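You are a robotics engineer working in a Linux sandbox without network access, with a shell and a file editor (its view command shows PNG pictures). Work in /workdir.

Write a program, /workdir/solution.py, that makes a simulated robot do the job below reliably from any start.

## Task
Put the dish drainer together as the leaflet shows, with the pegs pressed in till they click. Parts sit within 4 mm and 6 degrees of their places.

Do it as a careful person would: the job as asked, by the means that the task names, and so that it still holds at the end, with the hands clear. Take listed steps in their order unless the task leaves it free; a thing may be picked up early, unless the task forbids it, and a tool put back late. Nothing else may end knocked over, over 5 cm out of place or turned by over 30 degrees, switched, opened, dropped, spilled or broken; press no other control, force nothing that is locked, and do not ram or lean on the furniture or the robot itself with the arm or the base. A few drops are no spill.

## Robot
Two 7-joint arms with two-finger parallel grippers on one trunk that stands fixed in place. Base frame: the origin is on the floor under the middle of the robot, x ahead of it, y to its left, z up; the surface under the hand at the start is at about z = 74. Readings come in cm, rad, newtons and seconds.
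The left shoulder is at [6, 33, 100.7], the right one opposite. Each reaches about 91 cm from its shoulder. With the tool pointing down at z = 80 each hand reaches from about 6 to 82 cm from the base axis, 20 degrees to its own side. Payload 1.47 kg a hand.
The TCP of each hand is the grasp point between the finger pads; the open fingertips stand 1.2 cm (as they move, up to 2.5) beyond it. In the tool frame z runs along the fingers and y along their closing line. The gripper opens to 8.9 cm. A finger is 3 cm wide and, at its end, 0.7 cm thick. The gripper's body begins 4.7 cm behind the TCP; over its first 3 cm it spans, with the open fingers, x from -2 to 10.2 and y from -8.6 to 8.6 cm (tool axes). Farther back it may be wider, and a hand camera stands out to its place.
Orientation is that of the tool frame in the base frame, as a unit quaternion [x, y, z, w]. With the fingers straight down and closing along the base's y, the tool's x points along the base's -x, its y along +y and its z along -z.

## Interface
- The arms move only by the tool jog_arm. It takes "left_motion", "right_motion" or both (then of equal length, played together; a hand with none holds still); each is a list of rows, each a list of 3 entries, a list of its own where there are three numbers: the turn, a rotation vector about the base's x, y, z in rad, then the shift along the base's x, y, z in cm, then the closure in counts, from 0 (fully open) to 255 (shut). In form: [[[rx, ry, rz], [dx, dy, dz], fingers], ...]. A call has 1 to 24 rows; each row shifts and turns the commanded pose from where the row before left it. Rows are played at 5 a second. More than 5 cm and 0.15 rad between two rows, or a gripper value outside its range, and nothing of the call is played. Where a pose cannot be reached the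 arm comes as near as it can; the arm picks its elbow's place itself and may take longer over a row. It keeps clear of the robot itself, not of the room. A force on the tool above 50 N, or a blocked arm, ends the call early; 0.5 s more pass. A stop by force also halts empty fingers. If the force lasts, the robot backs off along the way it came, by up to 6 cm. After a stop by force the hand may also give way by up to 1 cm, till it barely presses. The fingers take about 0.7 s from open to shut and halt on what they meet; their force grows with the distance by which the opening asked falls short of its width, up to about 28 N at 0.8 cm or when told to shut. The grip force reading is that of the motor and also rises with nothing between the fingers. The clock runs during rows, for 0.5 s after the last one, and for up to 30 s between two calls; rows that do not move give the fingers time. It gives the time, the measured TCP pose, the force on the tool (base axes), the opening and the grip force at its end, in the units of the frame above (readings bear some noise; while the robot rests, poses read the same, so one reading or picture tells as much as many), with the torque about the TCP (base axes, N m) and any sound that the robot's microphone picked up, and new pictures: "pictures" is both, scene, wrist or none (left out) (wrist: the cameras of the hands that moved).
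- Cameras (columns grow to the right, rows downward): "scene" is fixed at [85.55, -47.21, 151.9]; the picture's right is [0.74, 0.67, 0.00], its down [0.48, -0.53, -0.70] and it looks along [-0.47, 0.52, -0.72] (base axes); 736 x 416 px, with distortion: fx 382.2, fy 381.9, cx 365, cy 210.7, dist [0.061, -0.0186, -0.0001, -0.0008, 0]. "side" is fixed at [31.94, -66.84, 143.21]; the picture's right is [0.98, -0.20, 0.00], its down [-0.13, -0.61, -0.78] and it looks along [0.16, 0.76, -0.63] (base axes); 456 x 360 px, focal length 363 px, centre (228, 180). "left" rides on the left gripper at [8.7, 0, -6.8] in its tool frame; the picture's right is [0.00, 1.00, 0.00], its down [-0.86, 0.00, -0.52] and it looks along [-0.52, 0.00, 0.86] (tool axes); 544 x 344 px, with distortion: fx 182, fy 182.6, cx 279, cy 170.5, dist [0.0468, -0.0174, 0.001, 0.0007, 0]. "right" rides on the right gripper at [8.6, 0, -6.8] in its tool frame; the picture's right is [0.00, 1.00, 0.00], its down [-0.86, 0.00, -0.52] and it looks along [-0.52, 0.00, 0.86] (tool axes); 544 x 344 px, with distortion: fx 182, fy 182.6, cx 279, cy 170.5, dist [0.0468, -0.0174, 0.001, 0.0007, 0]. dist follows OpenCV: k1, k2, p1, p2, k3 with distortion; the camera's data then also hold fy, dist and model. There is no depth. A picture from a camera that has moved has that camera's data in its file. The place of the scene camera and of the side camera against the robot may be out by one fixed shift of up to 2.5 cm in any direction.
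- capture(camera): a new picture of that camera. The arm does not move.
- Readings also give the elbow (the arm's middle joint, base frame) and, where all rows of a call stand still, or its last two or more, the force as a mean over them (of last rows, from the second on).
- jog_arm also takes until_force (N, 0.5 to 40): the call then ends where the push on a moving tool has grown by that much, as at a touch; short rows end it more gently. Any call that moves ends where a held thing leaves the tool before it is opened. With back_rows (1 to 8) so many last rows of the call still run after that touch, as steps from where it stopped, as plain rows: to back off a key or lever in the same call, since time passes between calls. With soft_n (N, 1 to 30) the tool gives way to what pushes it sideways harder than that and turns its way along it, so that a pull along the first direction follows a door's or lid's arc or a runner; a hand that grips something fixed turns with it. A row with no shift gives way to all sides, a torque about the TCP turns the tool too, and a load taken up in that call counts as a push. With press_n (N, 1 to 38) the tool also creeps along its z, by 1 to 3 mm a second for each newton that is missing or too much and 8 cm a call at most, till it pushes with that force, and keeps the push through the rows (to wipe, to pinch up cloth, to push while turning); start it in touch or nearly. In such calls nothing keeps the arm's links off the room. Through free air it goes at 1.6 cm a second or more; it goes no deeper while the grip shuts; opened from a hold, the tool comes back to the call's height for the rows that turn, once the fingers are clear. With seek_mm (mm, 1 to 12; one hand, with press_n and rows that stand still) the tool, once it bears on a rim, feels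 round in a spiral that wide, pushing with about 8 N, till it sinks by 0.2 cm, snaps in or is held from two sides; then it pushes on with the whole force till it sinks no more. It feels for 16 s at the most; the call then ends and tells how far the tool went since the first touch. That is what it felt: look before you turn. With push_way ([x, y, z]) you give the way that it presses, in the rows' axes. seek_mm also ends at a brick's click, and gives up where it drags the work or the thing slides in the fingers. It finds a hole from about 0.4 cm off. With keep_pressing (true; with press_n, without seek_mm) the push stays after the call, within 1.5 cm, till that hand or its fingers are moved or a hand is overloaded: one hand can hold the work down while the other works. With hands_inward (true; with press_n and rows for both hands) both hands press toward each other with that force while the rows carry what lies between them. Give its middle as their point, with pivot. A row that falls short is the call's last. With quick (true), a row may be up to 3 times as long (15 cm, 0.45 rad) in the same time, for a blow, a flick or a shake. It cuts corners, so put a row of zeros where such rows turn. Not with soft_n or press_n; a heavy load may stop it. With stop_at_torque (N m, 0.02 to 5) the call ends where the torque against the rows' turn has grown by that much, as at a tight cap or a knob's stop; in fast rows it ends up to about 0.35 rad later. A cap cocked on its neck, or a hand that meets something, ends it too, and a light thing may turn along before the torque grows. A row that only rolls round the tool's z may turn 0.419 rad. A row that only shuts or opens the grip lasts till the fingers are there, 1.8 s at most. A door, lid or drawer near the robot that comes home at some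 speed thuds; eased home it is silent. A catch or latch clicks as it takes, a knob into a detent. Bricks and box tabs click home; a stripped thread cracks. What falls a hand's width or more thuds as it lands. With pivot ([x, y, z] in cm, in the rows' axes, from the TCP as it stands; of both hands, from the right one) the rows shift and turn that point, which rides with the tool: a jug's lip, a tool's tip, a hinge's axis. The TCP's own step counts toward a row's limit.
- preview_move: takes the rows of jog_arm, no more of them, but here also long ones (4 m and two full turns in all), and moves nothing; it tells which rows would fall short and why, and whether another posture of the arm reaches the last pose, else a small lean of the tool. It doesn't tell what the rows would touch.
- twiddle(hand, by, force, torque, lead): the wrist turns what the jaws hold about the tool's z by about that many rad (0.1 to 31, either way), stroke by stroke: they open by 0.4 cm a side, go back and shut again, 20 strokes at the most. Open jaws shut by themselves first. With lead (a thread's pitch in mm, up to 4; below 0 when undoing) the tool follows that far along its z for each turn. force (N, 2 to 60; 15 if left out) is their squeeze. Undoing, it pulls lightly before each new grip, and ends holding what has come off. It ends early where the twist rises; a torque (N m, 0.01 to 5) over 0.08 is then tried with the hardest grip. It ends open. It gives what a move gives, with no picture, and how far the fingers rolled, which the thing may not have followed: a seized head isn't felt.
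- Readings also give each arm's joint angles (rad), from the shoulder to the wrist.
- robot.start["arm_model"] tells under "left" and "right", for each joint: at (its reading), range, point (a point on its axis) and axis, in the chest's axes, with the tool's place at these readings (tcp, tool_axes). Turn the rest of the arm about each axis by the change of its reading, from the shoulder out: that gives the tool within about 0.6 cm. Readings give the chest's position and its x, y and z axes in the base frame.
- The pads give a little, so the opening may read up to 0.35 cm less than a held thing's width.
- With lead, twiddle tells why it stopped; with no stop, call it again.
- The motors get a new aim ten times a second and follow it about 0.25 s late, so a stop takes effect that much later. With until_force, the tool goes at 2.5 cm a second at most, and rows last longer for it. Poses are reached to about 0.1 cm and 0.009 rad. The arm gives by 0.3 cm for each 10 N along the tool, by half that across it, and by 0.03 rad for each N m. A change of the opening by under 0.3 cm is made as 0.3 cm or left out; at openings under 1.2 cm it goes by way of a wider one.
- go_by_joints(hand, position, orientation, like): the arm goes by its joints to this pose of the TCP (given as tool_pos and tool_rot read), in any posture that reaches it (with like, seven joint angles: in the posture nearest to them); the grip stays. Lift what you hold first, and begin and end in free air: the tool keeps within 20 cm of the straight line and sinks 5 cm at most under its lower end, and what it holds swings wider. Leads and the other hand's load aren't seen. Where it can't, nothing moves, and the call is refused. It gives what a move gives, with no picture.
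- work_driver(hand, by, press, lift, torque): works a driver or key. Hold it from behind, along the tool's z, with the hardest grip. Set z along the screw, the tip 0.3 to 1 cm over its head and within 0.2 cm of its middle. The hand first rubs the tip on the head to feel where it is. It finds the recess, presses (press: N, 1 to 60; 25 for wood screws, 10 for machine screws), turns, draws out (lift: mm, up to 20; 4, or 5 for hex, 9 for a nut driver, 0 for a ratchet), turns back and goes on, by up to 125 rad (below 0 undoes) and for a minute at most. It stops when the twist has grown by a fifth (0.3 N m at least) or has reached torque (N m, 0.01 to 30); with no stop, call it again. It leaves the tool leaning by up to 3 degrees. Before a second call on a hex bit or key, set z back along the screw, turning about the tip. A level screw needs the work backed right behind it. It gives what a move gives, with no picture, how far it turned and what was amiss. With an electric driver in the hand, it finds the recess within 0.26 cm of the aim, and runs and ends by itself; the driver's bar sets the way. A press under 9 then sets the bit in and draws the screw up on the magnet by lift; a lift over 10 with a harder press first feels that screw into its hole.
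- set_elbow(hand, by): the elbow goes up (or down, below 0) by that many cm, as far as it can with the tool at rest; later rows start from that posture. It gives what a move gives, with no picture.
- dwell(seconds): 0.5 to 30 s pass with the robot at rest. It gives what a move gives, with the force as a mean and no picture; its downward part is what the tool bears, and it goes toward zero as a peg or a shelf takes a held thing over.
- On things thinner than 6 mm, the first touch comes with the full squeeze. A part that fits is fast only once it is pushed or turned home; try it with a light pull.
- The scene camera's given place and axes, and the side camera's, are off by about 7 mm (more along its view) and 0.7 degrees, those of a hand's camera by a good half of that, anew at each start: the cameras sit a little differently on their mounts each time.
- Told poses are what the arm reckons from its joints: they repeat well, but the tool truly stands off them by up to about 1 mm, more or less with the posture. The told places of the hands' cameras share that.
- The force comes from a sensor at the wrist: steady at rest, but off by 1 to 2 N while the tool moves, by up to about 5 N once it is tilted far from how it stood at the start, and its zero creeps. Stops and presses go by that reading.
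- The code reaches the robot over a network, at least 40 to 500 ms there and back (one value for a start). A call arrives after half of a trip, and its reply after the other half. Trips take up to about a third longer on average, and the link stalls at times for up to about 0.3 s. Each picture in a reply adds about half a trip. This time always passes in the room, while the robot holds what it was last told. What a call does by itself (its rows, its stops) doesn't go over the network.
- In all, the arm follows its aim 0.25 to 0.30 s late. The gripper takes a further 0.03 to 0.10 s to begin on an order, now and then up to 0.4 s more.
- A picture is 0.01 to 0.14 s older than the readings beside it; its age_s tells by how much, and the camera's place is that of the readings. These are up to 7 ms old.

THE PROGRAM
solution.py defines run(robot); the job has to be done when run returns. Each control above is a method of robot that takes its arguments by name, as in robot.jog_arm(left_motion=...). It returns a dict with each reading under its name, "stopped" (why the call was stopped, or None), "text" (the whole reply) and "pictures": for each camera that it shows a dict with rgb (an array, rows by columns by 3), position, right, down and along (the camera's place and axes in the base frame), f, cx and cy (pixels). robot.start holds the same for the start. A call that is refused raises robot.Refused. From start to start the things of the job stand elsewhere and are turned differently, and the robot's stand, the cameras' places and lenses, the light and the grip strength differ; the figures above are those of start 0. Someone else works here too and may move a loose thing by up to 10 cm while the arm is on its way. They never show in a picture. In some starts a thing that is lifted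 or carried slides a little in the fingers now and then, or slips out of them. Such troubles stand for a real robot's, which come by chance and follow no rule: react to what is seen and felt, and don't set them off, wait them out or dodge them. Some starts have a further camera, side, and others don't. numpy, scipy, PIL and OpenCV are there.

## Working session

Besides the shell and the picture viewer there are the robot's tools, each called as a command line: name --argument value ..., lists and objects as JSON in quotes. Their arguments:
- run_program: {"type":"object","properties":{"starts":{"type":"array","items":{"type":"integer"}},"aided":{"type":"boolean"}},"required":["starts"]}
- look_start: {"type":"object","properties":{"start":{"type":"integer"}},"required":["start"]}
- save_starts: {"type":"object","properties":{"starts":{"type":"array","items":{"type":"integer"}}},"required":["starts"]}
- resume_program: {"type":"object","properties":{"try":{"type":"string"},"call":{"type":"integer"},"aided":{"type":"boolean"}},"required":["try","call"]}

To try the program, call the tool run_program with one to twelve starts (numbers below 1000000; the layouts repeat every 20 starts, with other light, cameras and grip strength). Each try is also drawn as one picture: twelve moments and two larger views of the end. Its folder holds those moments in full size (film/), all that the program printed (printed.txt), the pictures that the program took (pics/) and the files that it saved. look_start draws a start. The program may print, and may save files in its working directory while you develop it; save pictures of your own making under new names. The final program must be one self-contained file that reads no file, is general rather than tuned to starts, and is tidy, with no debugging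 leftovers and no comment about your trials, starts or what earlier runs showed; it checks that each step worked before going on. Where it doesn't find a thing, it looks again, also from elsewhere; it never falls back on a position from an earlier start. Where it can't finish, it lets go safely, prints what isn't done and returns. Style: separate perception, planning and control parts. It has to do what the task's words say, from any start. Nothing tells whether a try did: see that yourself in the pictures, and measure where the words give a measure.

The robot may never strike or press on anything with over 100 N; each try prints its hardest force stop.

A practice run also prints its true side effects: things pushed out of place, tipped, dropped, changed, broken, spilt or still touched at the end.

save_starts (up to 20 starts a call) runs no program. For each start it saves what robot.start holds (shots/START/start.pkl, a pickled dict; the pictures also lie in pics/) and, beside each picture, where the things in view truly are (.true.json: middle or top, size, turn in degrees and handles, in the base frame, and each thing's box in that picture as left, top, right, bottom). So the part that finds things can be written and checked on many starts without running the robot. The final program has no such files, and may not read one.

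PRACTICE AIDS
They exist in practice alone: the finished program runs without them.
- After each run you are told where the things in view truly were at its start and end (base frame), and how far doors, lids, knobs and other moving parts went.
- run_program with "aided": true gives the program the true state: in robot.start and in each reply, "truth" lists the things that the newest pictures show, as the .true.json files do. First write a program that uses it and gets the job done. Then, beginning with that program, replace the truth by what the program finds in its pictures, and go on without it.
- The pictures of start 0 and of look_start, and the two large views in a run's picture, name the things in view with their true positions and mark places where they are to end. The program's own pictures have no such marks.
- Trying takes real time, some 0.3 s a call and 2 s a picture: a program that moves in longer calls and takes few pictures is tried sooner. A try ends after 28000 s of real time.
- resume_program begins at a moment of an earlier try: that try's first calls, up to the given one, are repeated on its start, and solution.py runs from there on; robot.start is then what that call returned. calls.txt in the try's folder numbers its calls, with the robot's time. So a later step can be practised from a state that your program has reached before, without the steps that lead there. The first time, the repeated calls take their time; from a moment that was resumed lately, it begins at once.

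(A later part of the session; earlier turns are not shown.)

```bash
cd /workdir; sed -n 341,700p src/c_perception.py
```

```text
    scale = view.scale(carry(pose, wire))
    keep &= norm(tangents, axis=1) > 0.1 * scale
    points, normals, scale = wire[keep], square_to(tangents[keep]), scale[keep, None]
    pixels, half, reaches = view.project(carry(pose, points)), WIRE_RADIUS * scale, np.maximum(reach * scale, 1.5)
    slack = math.ceil(reaches.max(initial=1) / STEP) + 1
    side = math.ceil((half.max(initial=1) + 4) / STEP)
    ticks = np.arange(-slack - side, slack + side + 1) * STEP
    colours = profiles_across(view, view.rgb, pixels, normals, ticks)
    change = norm(np.gradient(colours, STEP, axis=1), axis=2) / (20 + colours.mean(axis=2))
    unrest = np.lib.stride_tricks.sliding_window_view(change / (change + 0.05), 2 * side + 1, axis=1)
    beyond = abs(np.arange(-side, side + 1) * STEP) - half
    rim, field_beside = np.exp(-beyond ** 2 / 1.2), np.exp(-(beyond - 2.8) ** 2 / 1.2)
    weights = rim / rim.sum(axis=1, keepdims=True) - field_beside / field_beside.sum(axis=1, keepdims=True)
    worth = np.einsum("nok,nk->no", unrest, weights) * view.sample(view.free, pixels[:, None] + ticks[side:-side, None] * normals[:, None])
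    offsets = abs(ticks[side:-side])
    best = (worth * ramp(offsets / reaches, 4.0, 0) * (offsets <= reaches)).argmax(axis=1)
    near = abs(np.arange(worth.shape[1]) - best[:, None]) <= 2
    found = np.where(worth[np.arange(len(best)), best] > 0.1, (peaks(np.where(near, worth, 0)) - slack) * STEP, np.nan)
    return Marks(view, points, pixels + found[:, None] * normals, normals, 1.0)


def part_marks(view, kind, pose, reach, cloud=None, above=-1.0):
    """Marks on a part, leaving out its foot up to the height `above`."""
    if kind in HOOPS:
        return wire_marks(view, kind, pose, reach, cloud, max(above, 0.1))
    points, normals = outline(view, kind, pose)
    seen = view.shows(carry(pose, points), cloud, 0.4) & (points[:, 2] > above)
    return edge_marks(view, pose, points[seen], normals[seen], reach, None if kind is DIVIDER else "green", 1.0)


def fit_part(views, kind, pose, pivot, spread, reaches, cloud=None, above=-1.0):
    """Fits a part's pose. `spread` is how far it may turn about, and shift along, the axes of the frame `pivot` in it."""
    def sight(pivot_pose, reach):
        marks = [part_marks(view, kind, pivot_pose @ inv(pivot), reach, cloud, above) for view in views]
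        for mark in marks:
            mark.points = carry(inv(pivot), mark.points)
        return marks

    fit = adjust(pose @ pivot, sight, spread, reaches)
    fit.pose = fit.pose @ inv(pivot)
    return fit


def likelier(expected, *others):
    """The fit near the expected pose, unless another one is clearly better."""
    best = max(others, key=lambda fit: fit.matched * fit.share)
    return best if best.matched * best.share > 1.4 * expected.matched * expected.share + 3 else expected


def fit_upright(views, kind, pose, cloud):
    """Fits a part that stands in its holder or its seat, where it can lean, and slide along a slot."""
    above = {PEG: 1.7, DIVIDER: 3.0}.get(kind, kind.size[2] - 2.6 if kind in HOOPS else 0.2)
    spread = np.array((0.015, 0.015, 0.001, 0.08, 0.08, 0.03) if kind is PEG else (0.015, 0.003, 0.006, 0.08, 0.08, 0.03))
    wide = spread * ((5, 5, 1, 1, 1, 1) if kind is PEG else (5, 1, 1, 8, 1, 1))
    return likelier(fit_part(views, kind, pose, np.eye(4), spread, (0.5, 0.25), cloud, above),
                    fit_part(views, kind, pose, np.eye(4), wide, (1.3, 0.9, 0.5, 0.25), cloud, above))


def fit_free(views, world, kind, pose, cloud, reaches=(1.2, 0.6, 0.3)):
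    """Fits a part that rests freely, in whatever attitude."""
    pivot = shift(*kind.middle)
    fit = fit_part(views, kind, pose, pivot, (0.1, 0.1, 0.2, 0.8, 0.8, 0.5), reaches, cloud)
    floor = world.floor(carry(fit.pose, kind.cloud[kind.cloud[:, 2] == 0] * 0.9))
    if kind in (CUP, SPOUT) and tilt_of(fit.pose) < 4 and abs(fit.pose[2, 3] - floor.max()) < 0.5:
        x, y, _ = carry(fit.pose, kind.middle)
        flat = fit_part(views, kind, upright(x, y, floor.max(), yaw_of(fit.pose)), pivot, (0.001, 0.001, 0.1, 0.5, 0.5, 0.01), (0.3, 0.2), cloud)
        if flat.share > 0.85 * fit.share:
            return flat
    return fit


def offset_between(kind, a, b):
    """The farthest that any point of a part lies apart in two poses."""
    return distances(carry(a, kind.core), carry(b, kind.core)).max() if kind is PEG else norm(carry(a, kind.core) - carry(b, kind.core), axis=1).max()


def fit_in_hand(own, others, kind, held, pivot, cloud):
    """Fits a part's pose in the tool frame, in which the views are given too.

    The hand's own view tells small errors best. A slide between the pads shows only from the side, in the other views.
    """
    rolls = kind in HOOPS
    spread = np.array((0.012 if rolls else 0.003, 0.012, 0.003, 0.06, 0.05, 0.05))
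    expected = fit_part([own], kind, held, pivot, spread, (0.25, 0.2), cloud)
    if not others and expected.share > 0.5:
        return expected
    wide = spread * (10 if rolls else 1, 10, 1, 10, 1, 10)

    def fits_from(changes):
        return [fit_part([own, *others], kind, held @ pivot @ change @ inv(pivot), pivot, wide, reaches, cloud)
                for change in changes for reaches in ((1.3, 0.8, 0.5, 0.3, 0.2), (0.4, 0.3, 0.2))]

    fits = fits_from([np.eye(4)])
    if max(fit.share for fit in fits) < 0.7:
        fits += fits_from([shift(x, 0, z) for x, z in ((1, 0), (-1, 0), (0, 1), (0, -1))] + [turn("y", 12), turn("y", -12)]
                          + [turn("x", roll) for roll in range(-70, 71, 10) if rolls])
    best = max(fits, key=lambda fit: fit.matched * fit.share)
    unmoved = fit_part([own, *others], kind, expected.pose, pivot, spread / 3, (0.2,), cloud)
    dbg_fits(held, kind, expected, unmoved, best)  #DBG
    if offset_between(kind, best.pose, expected.pose) < 0.3 or best.share < max(0.55, unmoved.share + 0.04):
        return expected
    return best


# ----------------------------------------------------------------------------- searching the table

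class Survey:
    """What some views show over an area of the table, as level maps, in which to search for shapes."""

    def __init__(self, views, table, low, high, step, margin):
        self.views, self.table, self.step, self.margin = views, table, step, math.ceil(margin / step)
        self.low = np.array(low, float) - self.margin * step
        self.shape = tuple(np.ceil((np.array(high) - low) / step).astype(int) + 2 * self.margin + 1)
        self.cells = self.low + step * np.moveaxis(np.indices(self.shape), 0, -1)
        self.maps = {}

    def level(self, shade, height):
        """From -1 to 1: how much the views agree on the shade there. A green thing has to show in all of them."""
        if (shade, height) not in self.maps:
            points = np.dstack([self.cells, np.full(self.shape, self.table + height)])
            pixels = [view.project(points) for view in self.views]
            seen = np.array([view.sample(view.free, at) > 0.99 for view, at in zip(self.views, pixels)])
            values = np.array([view.sample(view.shade(shade), at) for view, at in zip(self.views, pixels)])
            count = seen.sum(axis=0)
            mean = (values * seen).sum(axis=0) / np.maximum(count, 1)
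            if shade == "green":
                mean = np.where(count > 1, 0.3 * mean + 0.7 * np.where(seen, values, 1).min(axis=0), 0)
            self.maps[shade, height] = np.where(count > 0, 2 * mean - 1, 0).astype(np.float32)
        return self.maps[shade, height]

    def search(self, probes, yaws, count=1, apart=5.0):
        """The best (score, pose) for a shape given as (shade, points, weight); the poses' z is the table's."""
        size = np.array(self.shape) - 2 * self.margin
        scores = np.zeros((len(yaws), *size), np.float32)
        for (shade, points, weight), (score, yaw) in itertools.product(probes, zip(scores, yaws)):
            for i, j, k in np.rint(carry(turn("z", yaw), points) / self.step).astype(int) + (self.margin, self.margin, 0):
                score += weight / len(points) * self.level(shade, k * self.step)[i:i + size[0], j:j + size[1]]
        cells, found = self.cells[self.margin:-self.margin, self.margin:-self.margin], []
        for _ in range(count):
            k, i, j = np.unravel_index(scores.argmax(), scores.shape)
            found.append((float(scores[k, i, j]), upright(*cells[i, j], self.table, yaws[k])))
            scores[:, norm(cells - cells[i, j], axis=2) < apart] = -9
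        return found


def learn_table(views, table):
    """Sets the camera's table colour: the commonest one in the work area."""
    points = grid(span(WORK_AREA[0][0], WORK_AREA[1][0], 1), span(WORK_AREA[0][1], WORK_AREA[1][1], 1), (table,))
    colours = np.concatenate([view.sample(cv2.blur(np.dstack([view.hue, view.grey]), (3, 3)), view.project(points[view.shows(points)]))
                              for view in views])
    counts, edges = np.histogramdd(colours[:, :2], bins=60, range=[(-0.6, 0.6)] * 2)
    peak = np.unravel_index(ndimage.gaussian_filter(counts, 1.0).argmax(), counts.shape)
    commonest = np.array([edge[k] + 0.01 for edge, k in zip(edges, peak)])
    views[0].camera.table = np.median(colours[norm(colours[:, :2] - commonest, axis=1) < 0.05], axis=0)


def rectangle_probes(shade, half, height):
    def band(offset, z):
        return rectangle_marks((0, 0), np.add(half, offset), z, 0.5, 2.0)[:, 0]

    inside = np.r_[band(-1.0, height), band(-3.5, height), band(-7.0, height)]
    return [(shade, inside, 1.0), (shade, band(1.5, height), -0.5), ("table", band(1.5, height), 0.3)]


def find_rectangles(survey, shade, half, height, count):
    found = survey.search(rectangle_probes(shade, half, height), range(-90, 90, 3), count, apart=18)
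    dbg('rect', shade, [(round(score, 2), pose[:2, 3], round(yaw_of(pose))) for score, pose in found])  #DBG
    return [pose for score, pose in found if score > 0.75]


def find_leaflet(views, table):
    """The pose of the leaflet's foot, or None."""
    def rows(lengths, across):
        return np.array([(0.59 * s, y, 0.81 * s) for s in lengths for y in across])

    probes = [("paper", rows((1.2, 3.7, 7.4, 12.3), span(-20, 20, 2)), 1.0), ("paper", rows((1.2, 3.7, 7.4, 12.3), (-23, 23)), -0.3),
              ("paper", grid((-1.5,), span(-20, 20, 2), (0,)), -0.5), ("paper", rows((1.2,), span(-20, 20, 2)), 0.5)]
    (score, pose), = Survey(views, table, (45, -40), (95, 45), 1.0, 25).search(probes, range(-45, 46, 3))
    dbg('leaflet', score, pose[:2, 3], yaw_of(pose))  #DBG
    return pose if score > 0.8 else None


def orient_base(views, pose):
    """The empty base's pose from that of its rectangle: its bores tell which way round it stands."""
    fits = [adjust(pose @ turn("z", angle), lambda at, reach: [bore_marks(view, at, range(len(BORES)), reach) for view in views],
                   (0.002, 0.002, 0.05, 1.0, 1.0, 0.3), (1.5, 1.0, 0.6)) for angle in (0, 180)]
    dbg('orient', [(fit.matched, fit.sought) for fit in fits])  #DBG
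    return max(fits, key=lambda fit: fit.matched).pose


def presence(views, kind, pose):
    """From 0 to 1: how clearly the views show the part standing in its holder at `pose`."""
    if kind not in HOOPS:
        fit = fit_part(views, kind, pose, np.eye(4), (0.01, 0.01, 0.001, 0.08, 0.08, 0.03), (0.4, 0.25), above=3.0)
        return fit.share * (fit.matched > 15)
    bar = carry(pose, kind.pieces[0][kind.pieces[0][:, 2] > kind.size[2] - 0.6])
    values = np.concatenate([view.sample(view.shade("metal"), view.project(bar[view.shows(bar)])) for view in views])
    return values.sum() / max(len(values), 15)


def parts_in_holders(views, board, kinds, holders):
    """The parts that stand in the given holders of a board."""
    parts = []
    for holder in holders:
        guesses = [(kind, board @ holder @ turn(axis, lean), 0.1 * bool(lean)) for kind in kinds
                   for axis, lean in (("x", 0), ("x", 4), ("x", -4), ("y", 4), ("y", -4))[:5 if kind is PEG else 3]]
        evidence = [presence(views, kind, pose) - doubt for kind, pose, doubt in guesses]
        dbg(' holder', [kind.name for kind in kinds], np.array(evidence))  #DBG
        if max(evidence) > 0.5:
            parts.append(Part(*guesses[np.argmax(evidence)][:2], in_holder=True))
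    return parts


def find_free(views, world, kind, centre, radius):
    """The cup or the spout where it stands within `radius` of `centre`: a Fit, or None."""
    half = np.array(kind.size[:2]) / 2 if kind is CUP else np.array([2.7, 1.7])
    heights = (2.0, 4.0, 6.0, 8.0) if kind is CUP else (1.0, 2.0)

    def band(offset):
        return np.concatenate([rectangle_marks((0, 0), half + offset, z, 0.3, 1.2)[:, 0] for z in heights])

    survey = Survey(views, world.table, centre - radius, centre + radius, 0.5, 9)
    known = [part for part in world.parts if part.kind is not kind]
    cloud, fits = world.obstacles([part for part in world.parts if part not in known]), []
    for score, pose in survey.search([("green", band(-0.5), 1.0), ("green", band(1.3), -0.7)], range(0, 180, 10), 6, apart=3):
        taken = any(norm(carry(part.pose, part.kind.middle)[:2] - pose[:2, 3]) < part.kind.size[1] / 2 + 1.2 for part in known)
        if score > 0.2 and not taken and len(fits) < 4:
            pose[2, 3] = world.floor(pose[None, :3, 3])[0]
            fits += [fit_free(views, world, kind, pose @ turn("z", angle), cloud, (1.6, 1.2, 0.8, 0.5, 0.3))
                     for angle in ((0,) if kind is CUP else (0, 180))]
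            dbg(' free', kind.name, round(score, 2), pose[:2, 3], [(f.matched, f.sought, round(tilt_of(f.pose))) for f in fits[-2:]])  #DBG
    fits = [fit for fit in fits if fit.share > 0.5 and fit.matched > 40]
    return max(fits, key=lambda fit: fit.share, default=None)


class Volume:
    """From 0 to 1, how much some views agree on a shade, throughout the space over a piece of the table."""
    STEP = 0.3

    def __init__(self, views, world, shade, centre, radius):
        self.low = np.r_[centre[:2] - radius, world.table - 0.6]
        shape = np.ceil(np.array([2 * radius, 2 * radius, PARTS_HEIGHT + 2]) / self.STEP).astype(int)
        self.cells = (self.low + self.STEP * np.moveaxis(np.indices(shape), 0, -1)).reshape(-1, 3)
        votes, voters = np.zeros((2, len(self.cells)))
        for view in views:
            u, v = np.clip(np.rint(view.project(self.cells)), 0, np.array(view.free.shape[::-1]) - 1).astype(int).T
            votes += (view.shade(shade) * view.free)[v, u]
            voters += view.free[v, u]
        barred = self.cells[:, 2] < world.floor(self.cells) - 0.2
        if world.leaflet is not None:
            x, y, z = carry(inv(world.leaflet), self.cells).T
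            barred |= (x > 0.73 * z) & (abs(y) < 22)
        self.barred = np.pad(barred.reshape(shape)[1:-1, 1:-1, 1:-1], 1, constant_values=True)
        self.values = (((votes + 0.3) / (voters + 0.8)) ** 2).reshape(shape).astype(np.float32) * ~self.barred

    def mean(self, values, matrices, origins, points):
        """The mean of the values at some points, for each of many poses."""
        places = (matrices @ points.T.astype(np.float32) + (origins - self.low).astype(np.float32)[:, :, None]) / self.STEP + 0.5
        i, j, k = (np.clip(places[:, axis].astype(np.int32), 0, size - 1) for axis, size in enumerate(values.shape))
        return values[i, j, k].mean(axis=1)

    def search(self, kind, count):
        """Distinct poses in which the part fills the shade best, found by random trial and improvement."""
        random = np.random.default_rng(0)
        core = kind.core - kind.middle
        halo = grid(*(span(low - 1.2, high + 1.2, 0.4) for low, high in zip(core.min(axis=0), core.max(axis=0))))
        halo = halo[abs(distances(halo, core) - 1.05) < 0.15]
        if kind is CUP:
            halo = halo[np.any(abs(halo) > np.array(kind.size) / 2, axis=1)]
        odds = self.values.ravel().astype(float) ** 4
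        matrices = Rotation.random(120000, random).as_matrix().astype(np.float32)
        origins = (self.cells[random.choice(len(odds), len(matrices), p=odds / odds.sum())]
                   - np.einsum("nij,nj->ni", matrices, random.choice(core, len(matrices))))
        for blur, keep, probes in ((0.7, 2000, 24), (0.4, 400, 48), (0.15, 120, 160)):
            values = ndimage.gaussian_filter(self.values, blur / self.STEP)
            allowed = np.where(self.barred, -1, values)
            inside, outside = (points[np.linspace(0, len(points) - 1, probes).astype(int)] for points in (core, halo))

            def worth(*poses):
                return self.mean(allowed, *poses, inside) - self.mean(values, *poses, outside)

            best = np.argsort(-worth(matrices, origins))[:keep]
            matrices, origins = matrices[best], origins[best]
            scores = worth(matrices, origins)
            for _ in range(60):
                swings, steps = random.normal(size=(2, keep, 3)) * blur * random.uniform(0.1, 1.2, (keep, 1))
                tried = Rotation.from_rotvec(swings / 4).as_matrix().astype(np.float32) @ matrices, origins + steps
                new = worth(*tried)
                better = new > scores
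                matrices[better], origins[better], scores[better] = tried[0][better], tried[1][better], new[better]
        found = []
        for k in np.argsort(-scores):
            pose = frame(Rotation.from_matrix(matrices[k]).as_matrix(), origins[k]) @ shift(*-kind.middle)
            if all(distances(carry(pose, kind.core), carry(other, kind.core)).max() > 0.9 for other in found):
                found.append(pose)
        return found[:count]


def upended(kind, pose):
    return pose @ shift(z=kind.size[2]) @ turn("x", 180)


def mouth_contrast(views, pose):
    """How much darker than its rim the cup's top is: far above 0 if the mouth is there, far below if it isn't, 0 if unseen."""
    top = CUP.size[2]
    rim, inside = (carry(pose, rectangle_marks((0, 0), half, top, 0.6, 0.5)[:, 0]) for half in ((4.36, 2.66), (3.7, 2.0)))
    contrasts = [view.sample(view.grey, view.project(rim)).mean() - view.sample(view.grey, view.project(inside)).mean() - 0.35
                 for view in views if unit(carry(inv(pose), view.eye) - top * UP)[2] > 0.3 and view.shows(rim).mean() > 0.8]
    return np.median(contrasts) if contrasts else 0.0


def find_anyhow(views, world, kind, centre, radius):
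    """The best Fit for a part that lies in whatever attitude within `radius` of `centre`."""
    views = [view.without(world.lookalikes(kind)) for view in views]
    poses = Volume(views, world, kind.shade, centre, radius).search(kind, 6)
    if kind in (PEG, SPOUT):
        poses += [upended(kind, pose) for pose in poses[:3]]
    fits = [fit_free(views, world, kind, pose, world.obstacles(), (0.7, 0.4, 0.25)) for pose in poses]
    best = max(fits, key=lambda fit: fit.share * min(fit.matched, 120))
    if kind is CUP:
        best.pose = max(best.pose, upended(kind, best.pose), key=lambda pose: mouth_contrast(views, pose))
    dbg(' anyhow', kind.name, [(f.matched, f.sought) for f in fits], brief(kind, best.pose))  #DBG
    return best
```

```bash
cd /workdir; sed -n 1,330p src/d_plan.py
```

```text
# ======================================================================================== planning

FINGERS_DOWN = frame(np.diag([1.0, -1.0, -1.0]))
STRAIGHT_ELBOW = 0.8            # the elbow joint stays bent by more than this
WRIST_ROLL_LIMIT = 2.7
VIEW_AIM = 13.0                 # what is looked at lies this many degrees above the picture's middle


def tool_down(azimuth, lean=0.0):
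    """Fingers down with the camera on the side of `azimuth`; `lean` swings the fingertips to that side."""
    return turn("z", azimuth) @ turn("y", -lean) @ FINGERS_DOWN


def looking_at(target, distance, azimuth, off):
    """The tool pose whose camera sees the target above the fingers, from `off` degrees off the vertical."""
    camera = np.asarray(target, float) + distance * (turn("z", azimuth) @ turn("y", off))[:3, 2]
    tool = tool_down(azimuth, CAMERA_LEAN - VIEW_AIM - off)
    return shift(*(camera - tool[:3, :3] @ CAMERA_IN_TOOL)) @ tool


class Kinematics:
    """One arm's joints, for judging reach and for turning the wrist the way round that it can go."""

    def __init__(self, start, hand):
        model = start["arm_model"][hand]
        chest = frame(np.array(start["chest axes"]).T, start["chest position"])
        self.home, self.limits = np.array(model["at"]), np.array(model["range"])
        self.points, self.axes = carry(chest, model["point"]), np.array(model["axis"]) @ chest[:3, :3].T
        self.axes /= norm(self.axes, axis=1)[:, None]
        self.tool = chest @ frame(np.array(model["tool_axes"]).T, model["tcp"])
        self.shoulder = self.points[0]
        self.side = math.copysign(1, self.shoulder[1])

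    def forward(self, joints):
        """The tool's pose, and a point and the direction of each joint's axis."""
        matrix, origin, points, axes = np.eye(3), np.zeros(3), [], []
        for point, axis, angle in zip(self.points, self.axes, joints - self.home):
            points.append(matrix @ point + origin)
            axes.append(matrix @ axis)
            step = rotation(axes[-1] * angle)
            matrix, origin = step @ matrix, step @ (origin - points[-1]) + points[-1]
        return frame(matrix, origin) @ self.tool, np.array(points), np.array(axes)

    def figure(self, joints, opening):
        """Points on the hand and on the arm from the elbow on."""
        tool, points, _ = self.forward(joints)
        middles = np.linspace(points[3], points[5], 8)
        return np.r_[carry(tool, hand_cloud(opening)[::7]), (middles[:, None] + 6 * np.r_[np.eye(3), -np.eye(3)]).reshape(-1, 3)]

    def bearing(self, point):
        return math.degrees(math.atan2(point[1] - self.shoulder[1], point[0] - self.shoulder[0]))

    def solve(self, goal):
        """Joint angles for the goal with the elbow up, or None."""
        joints = np.array([math.radians(self.bearing(goal[:3, 3])) * self.axes[0][2], 0.2, 0, 1.8, 0, 1.1, 0])
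        pose, _, axes = self.forward(joints)
        joints[6] = math.atan2(axes[6] @ np.cross(pose[:3, 0], goal[:3, 0]), pose[:3, 0] @ goal[:3, 0])
        free = [0, 1, 3, 4, 5, 6]
        for _ in range(25):
            pose, points, axes = self.forward(joints)
            error = np.r_[goal[:3, 3] - pose[:3, 3], 30 * rotvec(goal @ inv(pose))]
            if norm(error) < 0.03:
                joints[6] = (joints[6] + math.pi) % (2 * math.pi) - math.pi
                return joints
            jacobian = np.c_[np.cross(axes, pose[:3, 3] - points), 30 * axes].T[:, free]
            step = np.linalg.solve(jacobian.T @ jacobian + np.eye(6), jacobian.T @ error)
            joints[free] += step / max(1, abs(step).max() / 0.4)
        return None

    def allows(self, joints):
        return (joints is not None and joints[3] > STRAIGHT_ELBOW and joints[5] > 0.15
                and np.all(joints > self.limits[:, 0] + 0.1) and np.all(joints < self.limits[:, 1] - 0.1))

    def reaches(self, goal):
        return self.allows(self.solve(goal))

    def strain(self, goal):
        """0 for a comfortable pose, more near the arm's limits, infinite beyond them."""
        joints = self.solve(goal)
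        if not self.allows(joints) or abs(joints[6]) > WRIST_ROLL_LIMIT:
            return math.inf
        return 2 * max(0, 1.1 - joints[3]) + max(0, abs(joints[6]) - 1.8) + max(0, 0.4 - joints[5])

    def path(self, start, joints, goal):
        """Poses along the straight line to the goal, each within one row's reach of the one before."""
        target = self.solve(goal)

        def attitude(t):
            if target is None:
                return rotation(t * rotvec(goal @ inv(start))) @ start[:3, :3]
            return rotation((1 - t) * slack) @ self.forward(joints + t * (target - joints))[0][:3, :3]

        slack = rotvec(start @ inv(self.forward(joints)[0]))
        probes = [attitude(t) for t in np.linspace(0, 1, 21)]
        sweep = 20 * max(norm(rotvec(b @ a.T)) for a, b in zip(probes, probes[1:]))
        count = max(1, math.ceil(sweep / 0.13), math.ceil(gap(start, goal) / 4))
        return [frame(attitude(t), start[:3, 3] + t * (goal[:3, 3] - start[:3, 3]))
                for t in np.linspace(0, 1, count + 1)[1:-1]] + [goal]


def room_for(kind, pose, obstacles):
    """The least room beside a part that is let down to `pose`."""
    half = np.array(kind.size) / 2
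    column = np.array([[(-half[0], -half[1], 0.3), (half[0], half[1], 30)]])
    return box_distance(carry(inv(pose), obstacles), column).min()


class Terrain:
    """A height map of the table and of what stands on it, widened by a margin, for moves through the air."""
    ORIGIN, SHAPE = np.array([-10.0, -110.0]), (140, 220)

    def __init__(self, world, but=(), margin=3):
        points = world.obstacles(but)
        heights = np.full(self.SHAPE, world.table + max(BOARD_TOP, world.unknown))
        if world.base is not None and world.unknown <= PARTS_HEIGHT:
            heights[self.cells(carry(world.base, grid(span(-16, 16, 0.5), span(-10.5, 10.5, 0.5), (0,))))] = world.table + BASE_RIM
        np.maximum.at(heights, self.cells(points), points[:, 2])
        self.heights = ndimage.maximum_filter(heights, size=2 * margin + 1)
        self.ceiling = world.table + PARTS_HEIGHT + 1.0

    def cells(self, points):
        return tuple(np.clip(np.rint(points[:, :2] - self.ORIGIN).astype(int), 0, np.array(self.SHAPE) - 1).T)

    def lift(self, tool, body, spare=1.5):
        """How much higher the tool has to be for `body` (points in the tool frame) to pass over everything."""
        points = carry(tool, body)
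        return max(0.0, (self.heights[self.cells(points)] + spare - points[:, 2]).max())

    def hover(self, tool, body):
        return raised(tool, self.lift(tool, body))

    def cruise(self, arm, tool, body):
        """The tool raised, as far as the arm reaches, till it would pass over any part, wherever that has been put."""
        low = self.hover(tool, body)
        for rise in np.arange(self.ceiling - carry(low, body)[:, 2].min(), 0, -2.0):
            if arm.reaches(raised(low, rise)):
                return raised(low, rise)
        return low


def hand_body(opening, kind=None, part_in_tool=None):
    """Points on the hand and on what it holds, in the tool frame."""
    body = np.concatenate([grid(*box.T) for box in gripper_boxes(opening)])
    return body if kind is None else np.r_[body, carry(part_in_tool, kind.cloud[::3])]


def route(arm, terrain, start, joints, goal, body):
    """Poses that lead from start, straight up and then over the terrain, to above the goal."""
    level = [start] + arm.path(start, joints, goal)
    far = abs(carry(start, body) - carry(goal, body))[:, :2].max() > 6
    heights = np.array([(terrain.cruise(arm, pose, body) if far else terrain.hover(pose, body))[2, 3] for pose in level])
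    for k in range(1, len(level) - 1):
        if arm.reaches(raised(level[k], min(heights[:k].max(), heights[k + 1:].max()) - level[k][2, 3])):
            heights[k] = max(heights[k], min(heights[:k].max(), heights[k + 1:].max()))
    corners = [start] + [raised(pose, z - pose[2, 3]) for pose, z in zip(level, heights)]
    poses = []
    for a, b in zip(corners, corners[1:]):
        if gap(a, b) > 0.05 or angle_between(a, b) > 0.05:
            poses += straight(a, b)
    return poses


def straight(a, b, step=4.5):
    count = max(1, math.ceil(gap(a, b) / step), math.ceil(angle_between(a, b) / 8.2))
    swing = rotvec(b @ inv(a))
    return [frame(rotation(t * swing) @ a[:3, :3], a[:3, 3] + t * (b[:3, 3] - a[:3, 3]))
            for t in np.linspace(0, 1, count + 1)[1:]]


@dataclass
class Hold:
    """A way to hold a part."""
    tool_in_part: np.ndarray
    point: np.ndarray           # of the part, between the pads
    width: float                # of the part there
    cost: float
    fitting: bool               # the part can be put into its seat when it is held so
    head_on: bool = False       # the hand comes and goes along its fingers, and not from above

    @property
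    def release(self):
        """The opening that lets go."""
        return self.width + 1.2

    def way(self, pose):
        """Along which the open hand leaves the part at `pose`."""
        _, closing, fingers = (pose @ self.tool_in_part)[:3, :3].T
        return -fingers if self.head_on else unit(UP - closing[2] * closing)

    def pivot(self, kind):
        """The frame in the part about which it can turn between the pads: y along their closing line, x along a hoop's wire."""
        across, closing, _ = self.tool_in_part[:3, :3].T
        if kind in HOOPS:
            across = unit(np.cross(closing, np.cross(np.eye(3)[0 if self.point[2] == kind.hold[2] else 2], closing)))
        return frame(np.c_[across, closing, np.cross(across, closing)], self.point)


@dataclass
class Transfer:
    arm: Kinematics
    hold: Hold
    opening: float              # of the fingers on their way to the part
    target: np.ndarray          # where the part is to go, or to be handed over
    cost: float


LEANS = (0, 10, -10, 20, -20, 30, -30, 38, -38)
HOOP_ROLLS = {20: 0.0, -20: 0.0, 30: 0.6, -30: 0.6, 10: 0.6, -10: 0.6, 0: 1.2}    # a rolled hoop shows its legs to the camera
TIP_ROOM = 0.16                 # kept under the fingertips till they feel their way down


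def seat_holds(kind):
    """The ways to hold a part for fitting it, the cheapest first."""
    found = []
    rolls = HOOP_ROLLS if kind in HOOPS else {0: 0.0}
    for side, roll, lean, (rank, depth) in itertools.product(kind.turns if kind is PEG else (0, 180), rolls, LEANS, enumerate(kind.depths)):
        point, cost = np.array(kind.hold, float), 0.3 * rank + rolls[roll] + (lean / 20) ** 2
        if kind is SPOUT:       # a finger that leans outward has to keep off the base's rim
            point[0] += 1.5 * max(0, tool_down(side, lean)[0, 2])
            cost += 0.4 * (side == 0)
        tool = shift(*point) @ turn("x", roll) @ tool_down(side, lean) @ shift(z=depth - fingertip(kind.width))
        found.append(Hold(tool, point, kind.width, cost, fitting=True))
    return sorted(found, key=lambda hold: hold.cost)


def pinch_tool(level, lean, depth, width):
    """A tool pose that leans from the frame `level`, with its pads' deepest corner `depth` past that frame's origin.

    Also gives how far that origin lies inside the pads.
    """
    sine, cosine = abs(math.sin(math.radians(lean))), math.cos(math.radians(lean))
    inward = min(1.5, depth / (2 * sine)) if lean else 1.5
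    inside = (depth - inward * sine) / cosine
    return level @ turn("y", lean) @ shift(math.copysign(1.5 - inward, lean), 0, inside - fingertip(width)), inside


def any_holds(kind, down, tips_over_floor=lambda tool, width: math.inf):
    """The ways to get hold of a part anyhow, the fingers pointing more or less along `down`; the cheapest first."""
    found = []
    for point, axis, width in kind.pinches:
        closings = [axis]
        if kind.rod:
            square = unit(np.cross(axis, down + 1e-3))
            closings = [rotation(axis * math.radians(roll)) @ square for roll in (0, 18, -18, 36, -36)]
        for closing, sign in itertools.product(closings, (1, -1)):
            slope = math.degrees(math.asin(min(1, abs(closing @ down))))
            if slope > 40:
                continue
            fingers = unit(down - (down @ closing) * closing)
            level = frame(np.c_[np.cross(sign * closing, fingers), sign * closing, fingers], point)
            for lean, depth in itertools.product((0, 15, -15, 30, -30, 45, -45, 57, -57), (1.5, 0.7)):
                lack = TIP_ROOM + 0.01 - tips_over_floor(pinch_tool(level, lean, depth, width)[0], width)
                if depth > 1 and lack > 0.8:
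                    continue
                depth -= max(0, lack) / math.cos(math.radians(slope))
                if depth < (0.3 if lean or slope > 6 else -0.06):
                    continue
                tool, inside = pinch_tool(level, lean, depth, width)
                cost = (0.5 + (lean / 25) ** 2 + (slope / 20) ** 2 + max(0, 1 - inside) + (width in (WALL, SPOUT.size[0]))
                        + 0.1 * norm(np.cross(point - kind.middle, down)))
                found += [Hold(tool, point, width, cost + 0.1 * head_on, False, head_on) for head_on in ((False, True) if lean else (True,))]
    return sorted(found, key=lambda hold: hold.cost)


def room_on_way(points, tool, opening, way, length=12.0):
    """The least distance between the points and the hand, at `tool` and on the straight way there from `length` along `way`."""
    boxes, room = gripper_boxes(opening), 2.0
    local, step = carry(inv(tool), points[norm(points - carry(tool, (0, 0, -8)), axis=1) < 24]), way @ tool[:3, :3]
    for along in np.arange(0, length + 0.1, 1.5):
        near = local - along * step
        near = near[np.all((near > (-8.5, -11, -34)) & (near < (13, 11, 4.5)), axis=1)]
        room = min(room, box_distance(near, boxes).min(initial=room))
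    return room


def over_floor(world, tool, opening):
    """The least height of the hand over the surfaces under it."""
    corners = carry(tool, np.concatenate([grid(*box.T) for box in gripper_boxes(opening)[[0, 1, 8, 9, -1]]]))
    return (corners[:, 2] - world.floor(corners)).min()


def clearance(world, obstacles, tool, opening, way=UP):
    """The least room that the hand has at `tool` and on its way there."""
    return min(over_floor(world, tool, opening) + 0.3, room_on_way(obstacles, tool, opening, way))


def alike(kind, pose):
    """The poses in which a part looks as it does in this one."""
    return [pose @ turn("z", angle) for angle in kind.turns]


class Planner:
    """Chooses hands, holds and places for the parts."""

    def __init__(self, world, arms):
        self.world, self.arms = world, arms

    def strain(self, arm, terrain, kind, pose, hold):
        tool = pose @ hold.tool_in_part
        low = arm.strain(tool)
        if low == math.inf:
            return low
        return low + arm.strain(terrain.hover(tool, hand_body(hold.width, kind, inv(hold.tool_in_part))))

    def holds_on(self, part):
        """The ways to get hold of a part as it lies."""
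        return any_holds(part.kind, -UP @ part.pose[:3, :3],
                         lambda tool, width: min(over_floor(self.world, part.pose @ tool, width + spare) for spare in (0, 1.4)))

    def picks(self, part, holds, ignore=()):
        """The Transfers, still without a target, that can take the part up, in the order of the holds."""
        obstacles, terrain = self.world.obstacles([part, *ignore]), Terrain(self.world, [part, *ignore])
        arms = [arm for arm in self.arms.values() if norm(part.pose[:2, 3] - arm.shoulder[:2]) < 85]
        own = carry(part.pose, part.kind.cloud)
        for hold in holds:
            tool, way, least = part.pose @ hold.tool_in_part, hold.way(part.pose), 0.25 if part.astray else 0.45
            if over_floor(self.world, tool, hold.width) < TIP_ROOM - 0.01 or room_on_way(obstacles, tool, hold.width, way, 0) < least:
                continue
            for spare in (1.4, 0.9) if hold.width == WALL else (2.4, 1.4, 0.9):
                opening = min(FULL_OPENING, hold.width + spare)
                room = clearance(self.world, obstacles, tool, opening, way)
                if room >= least and (hold.fitting or room_on_way(own, tool, opening, way) > 0.25):
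                    for arm in arms:
                        cost = self.strain(arm, terrain, part.kind, part.pose, hold) + 0.3 * (arm.shoulder[1] * part.pose[1, 3] < 0)
                        if cost < math.inf:
                            yield Transfer(arm, hold, opening, None, hold.cost + cost + max(0, 1 - room) + (spare < 1))
                    break

    def place(self, arm, terrain, obstacles, kind, target, hold):
        tool = target @ hold.tool_in_part
```

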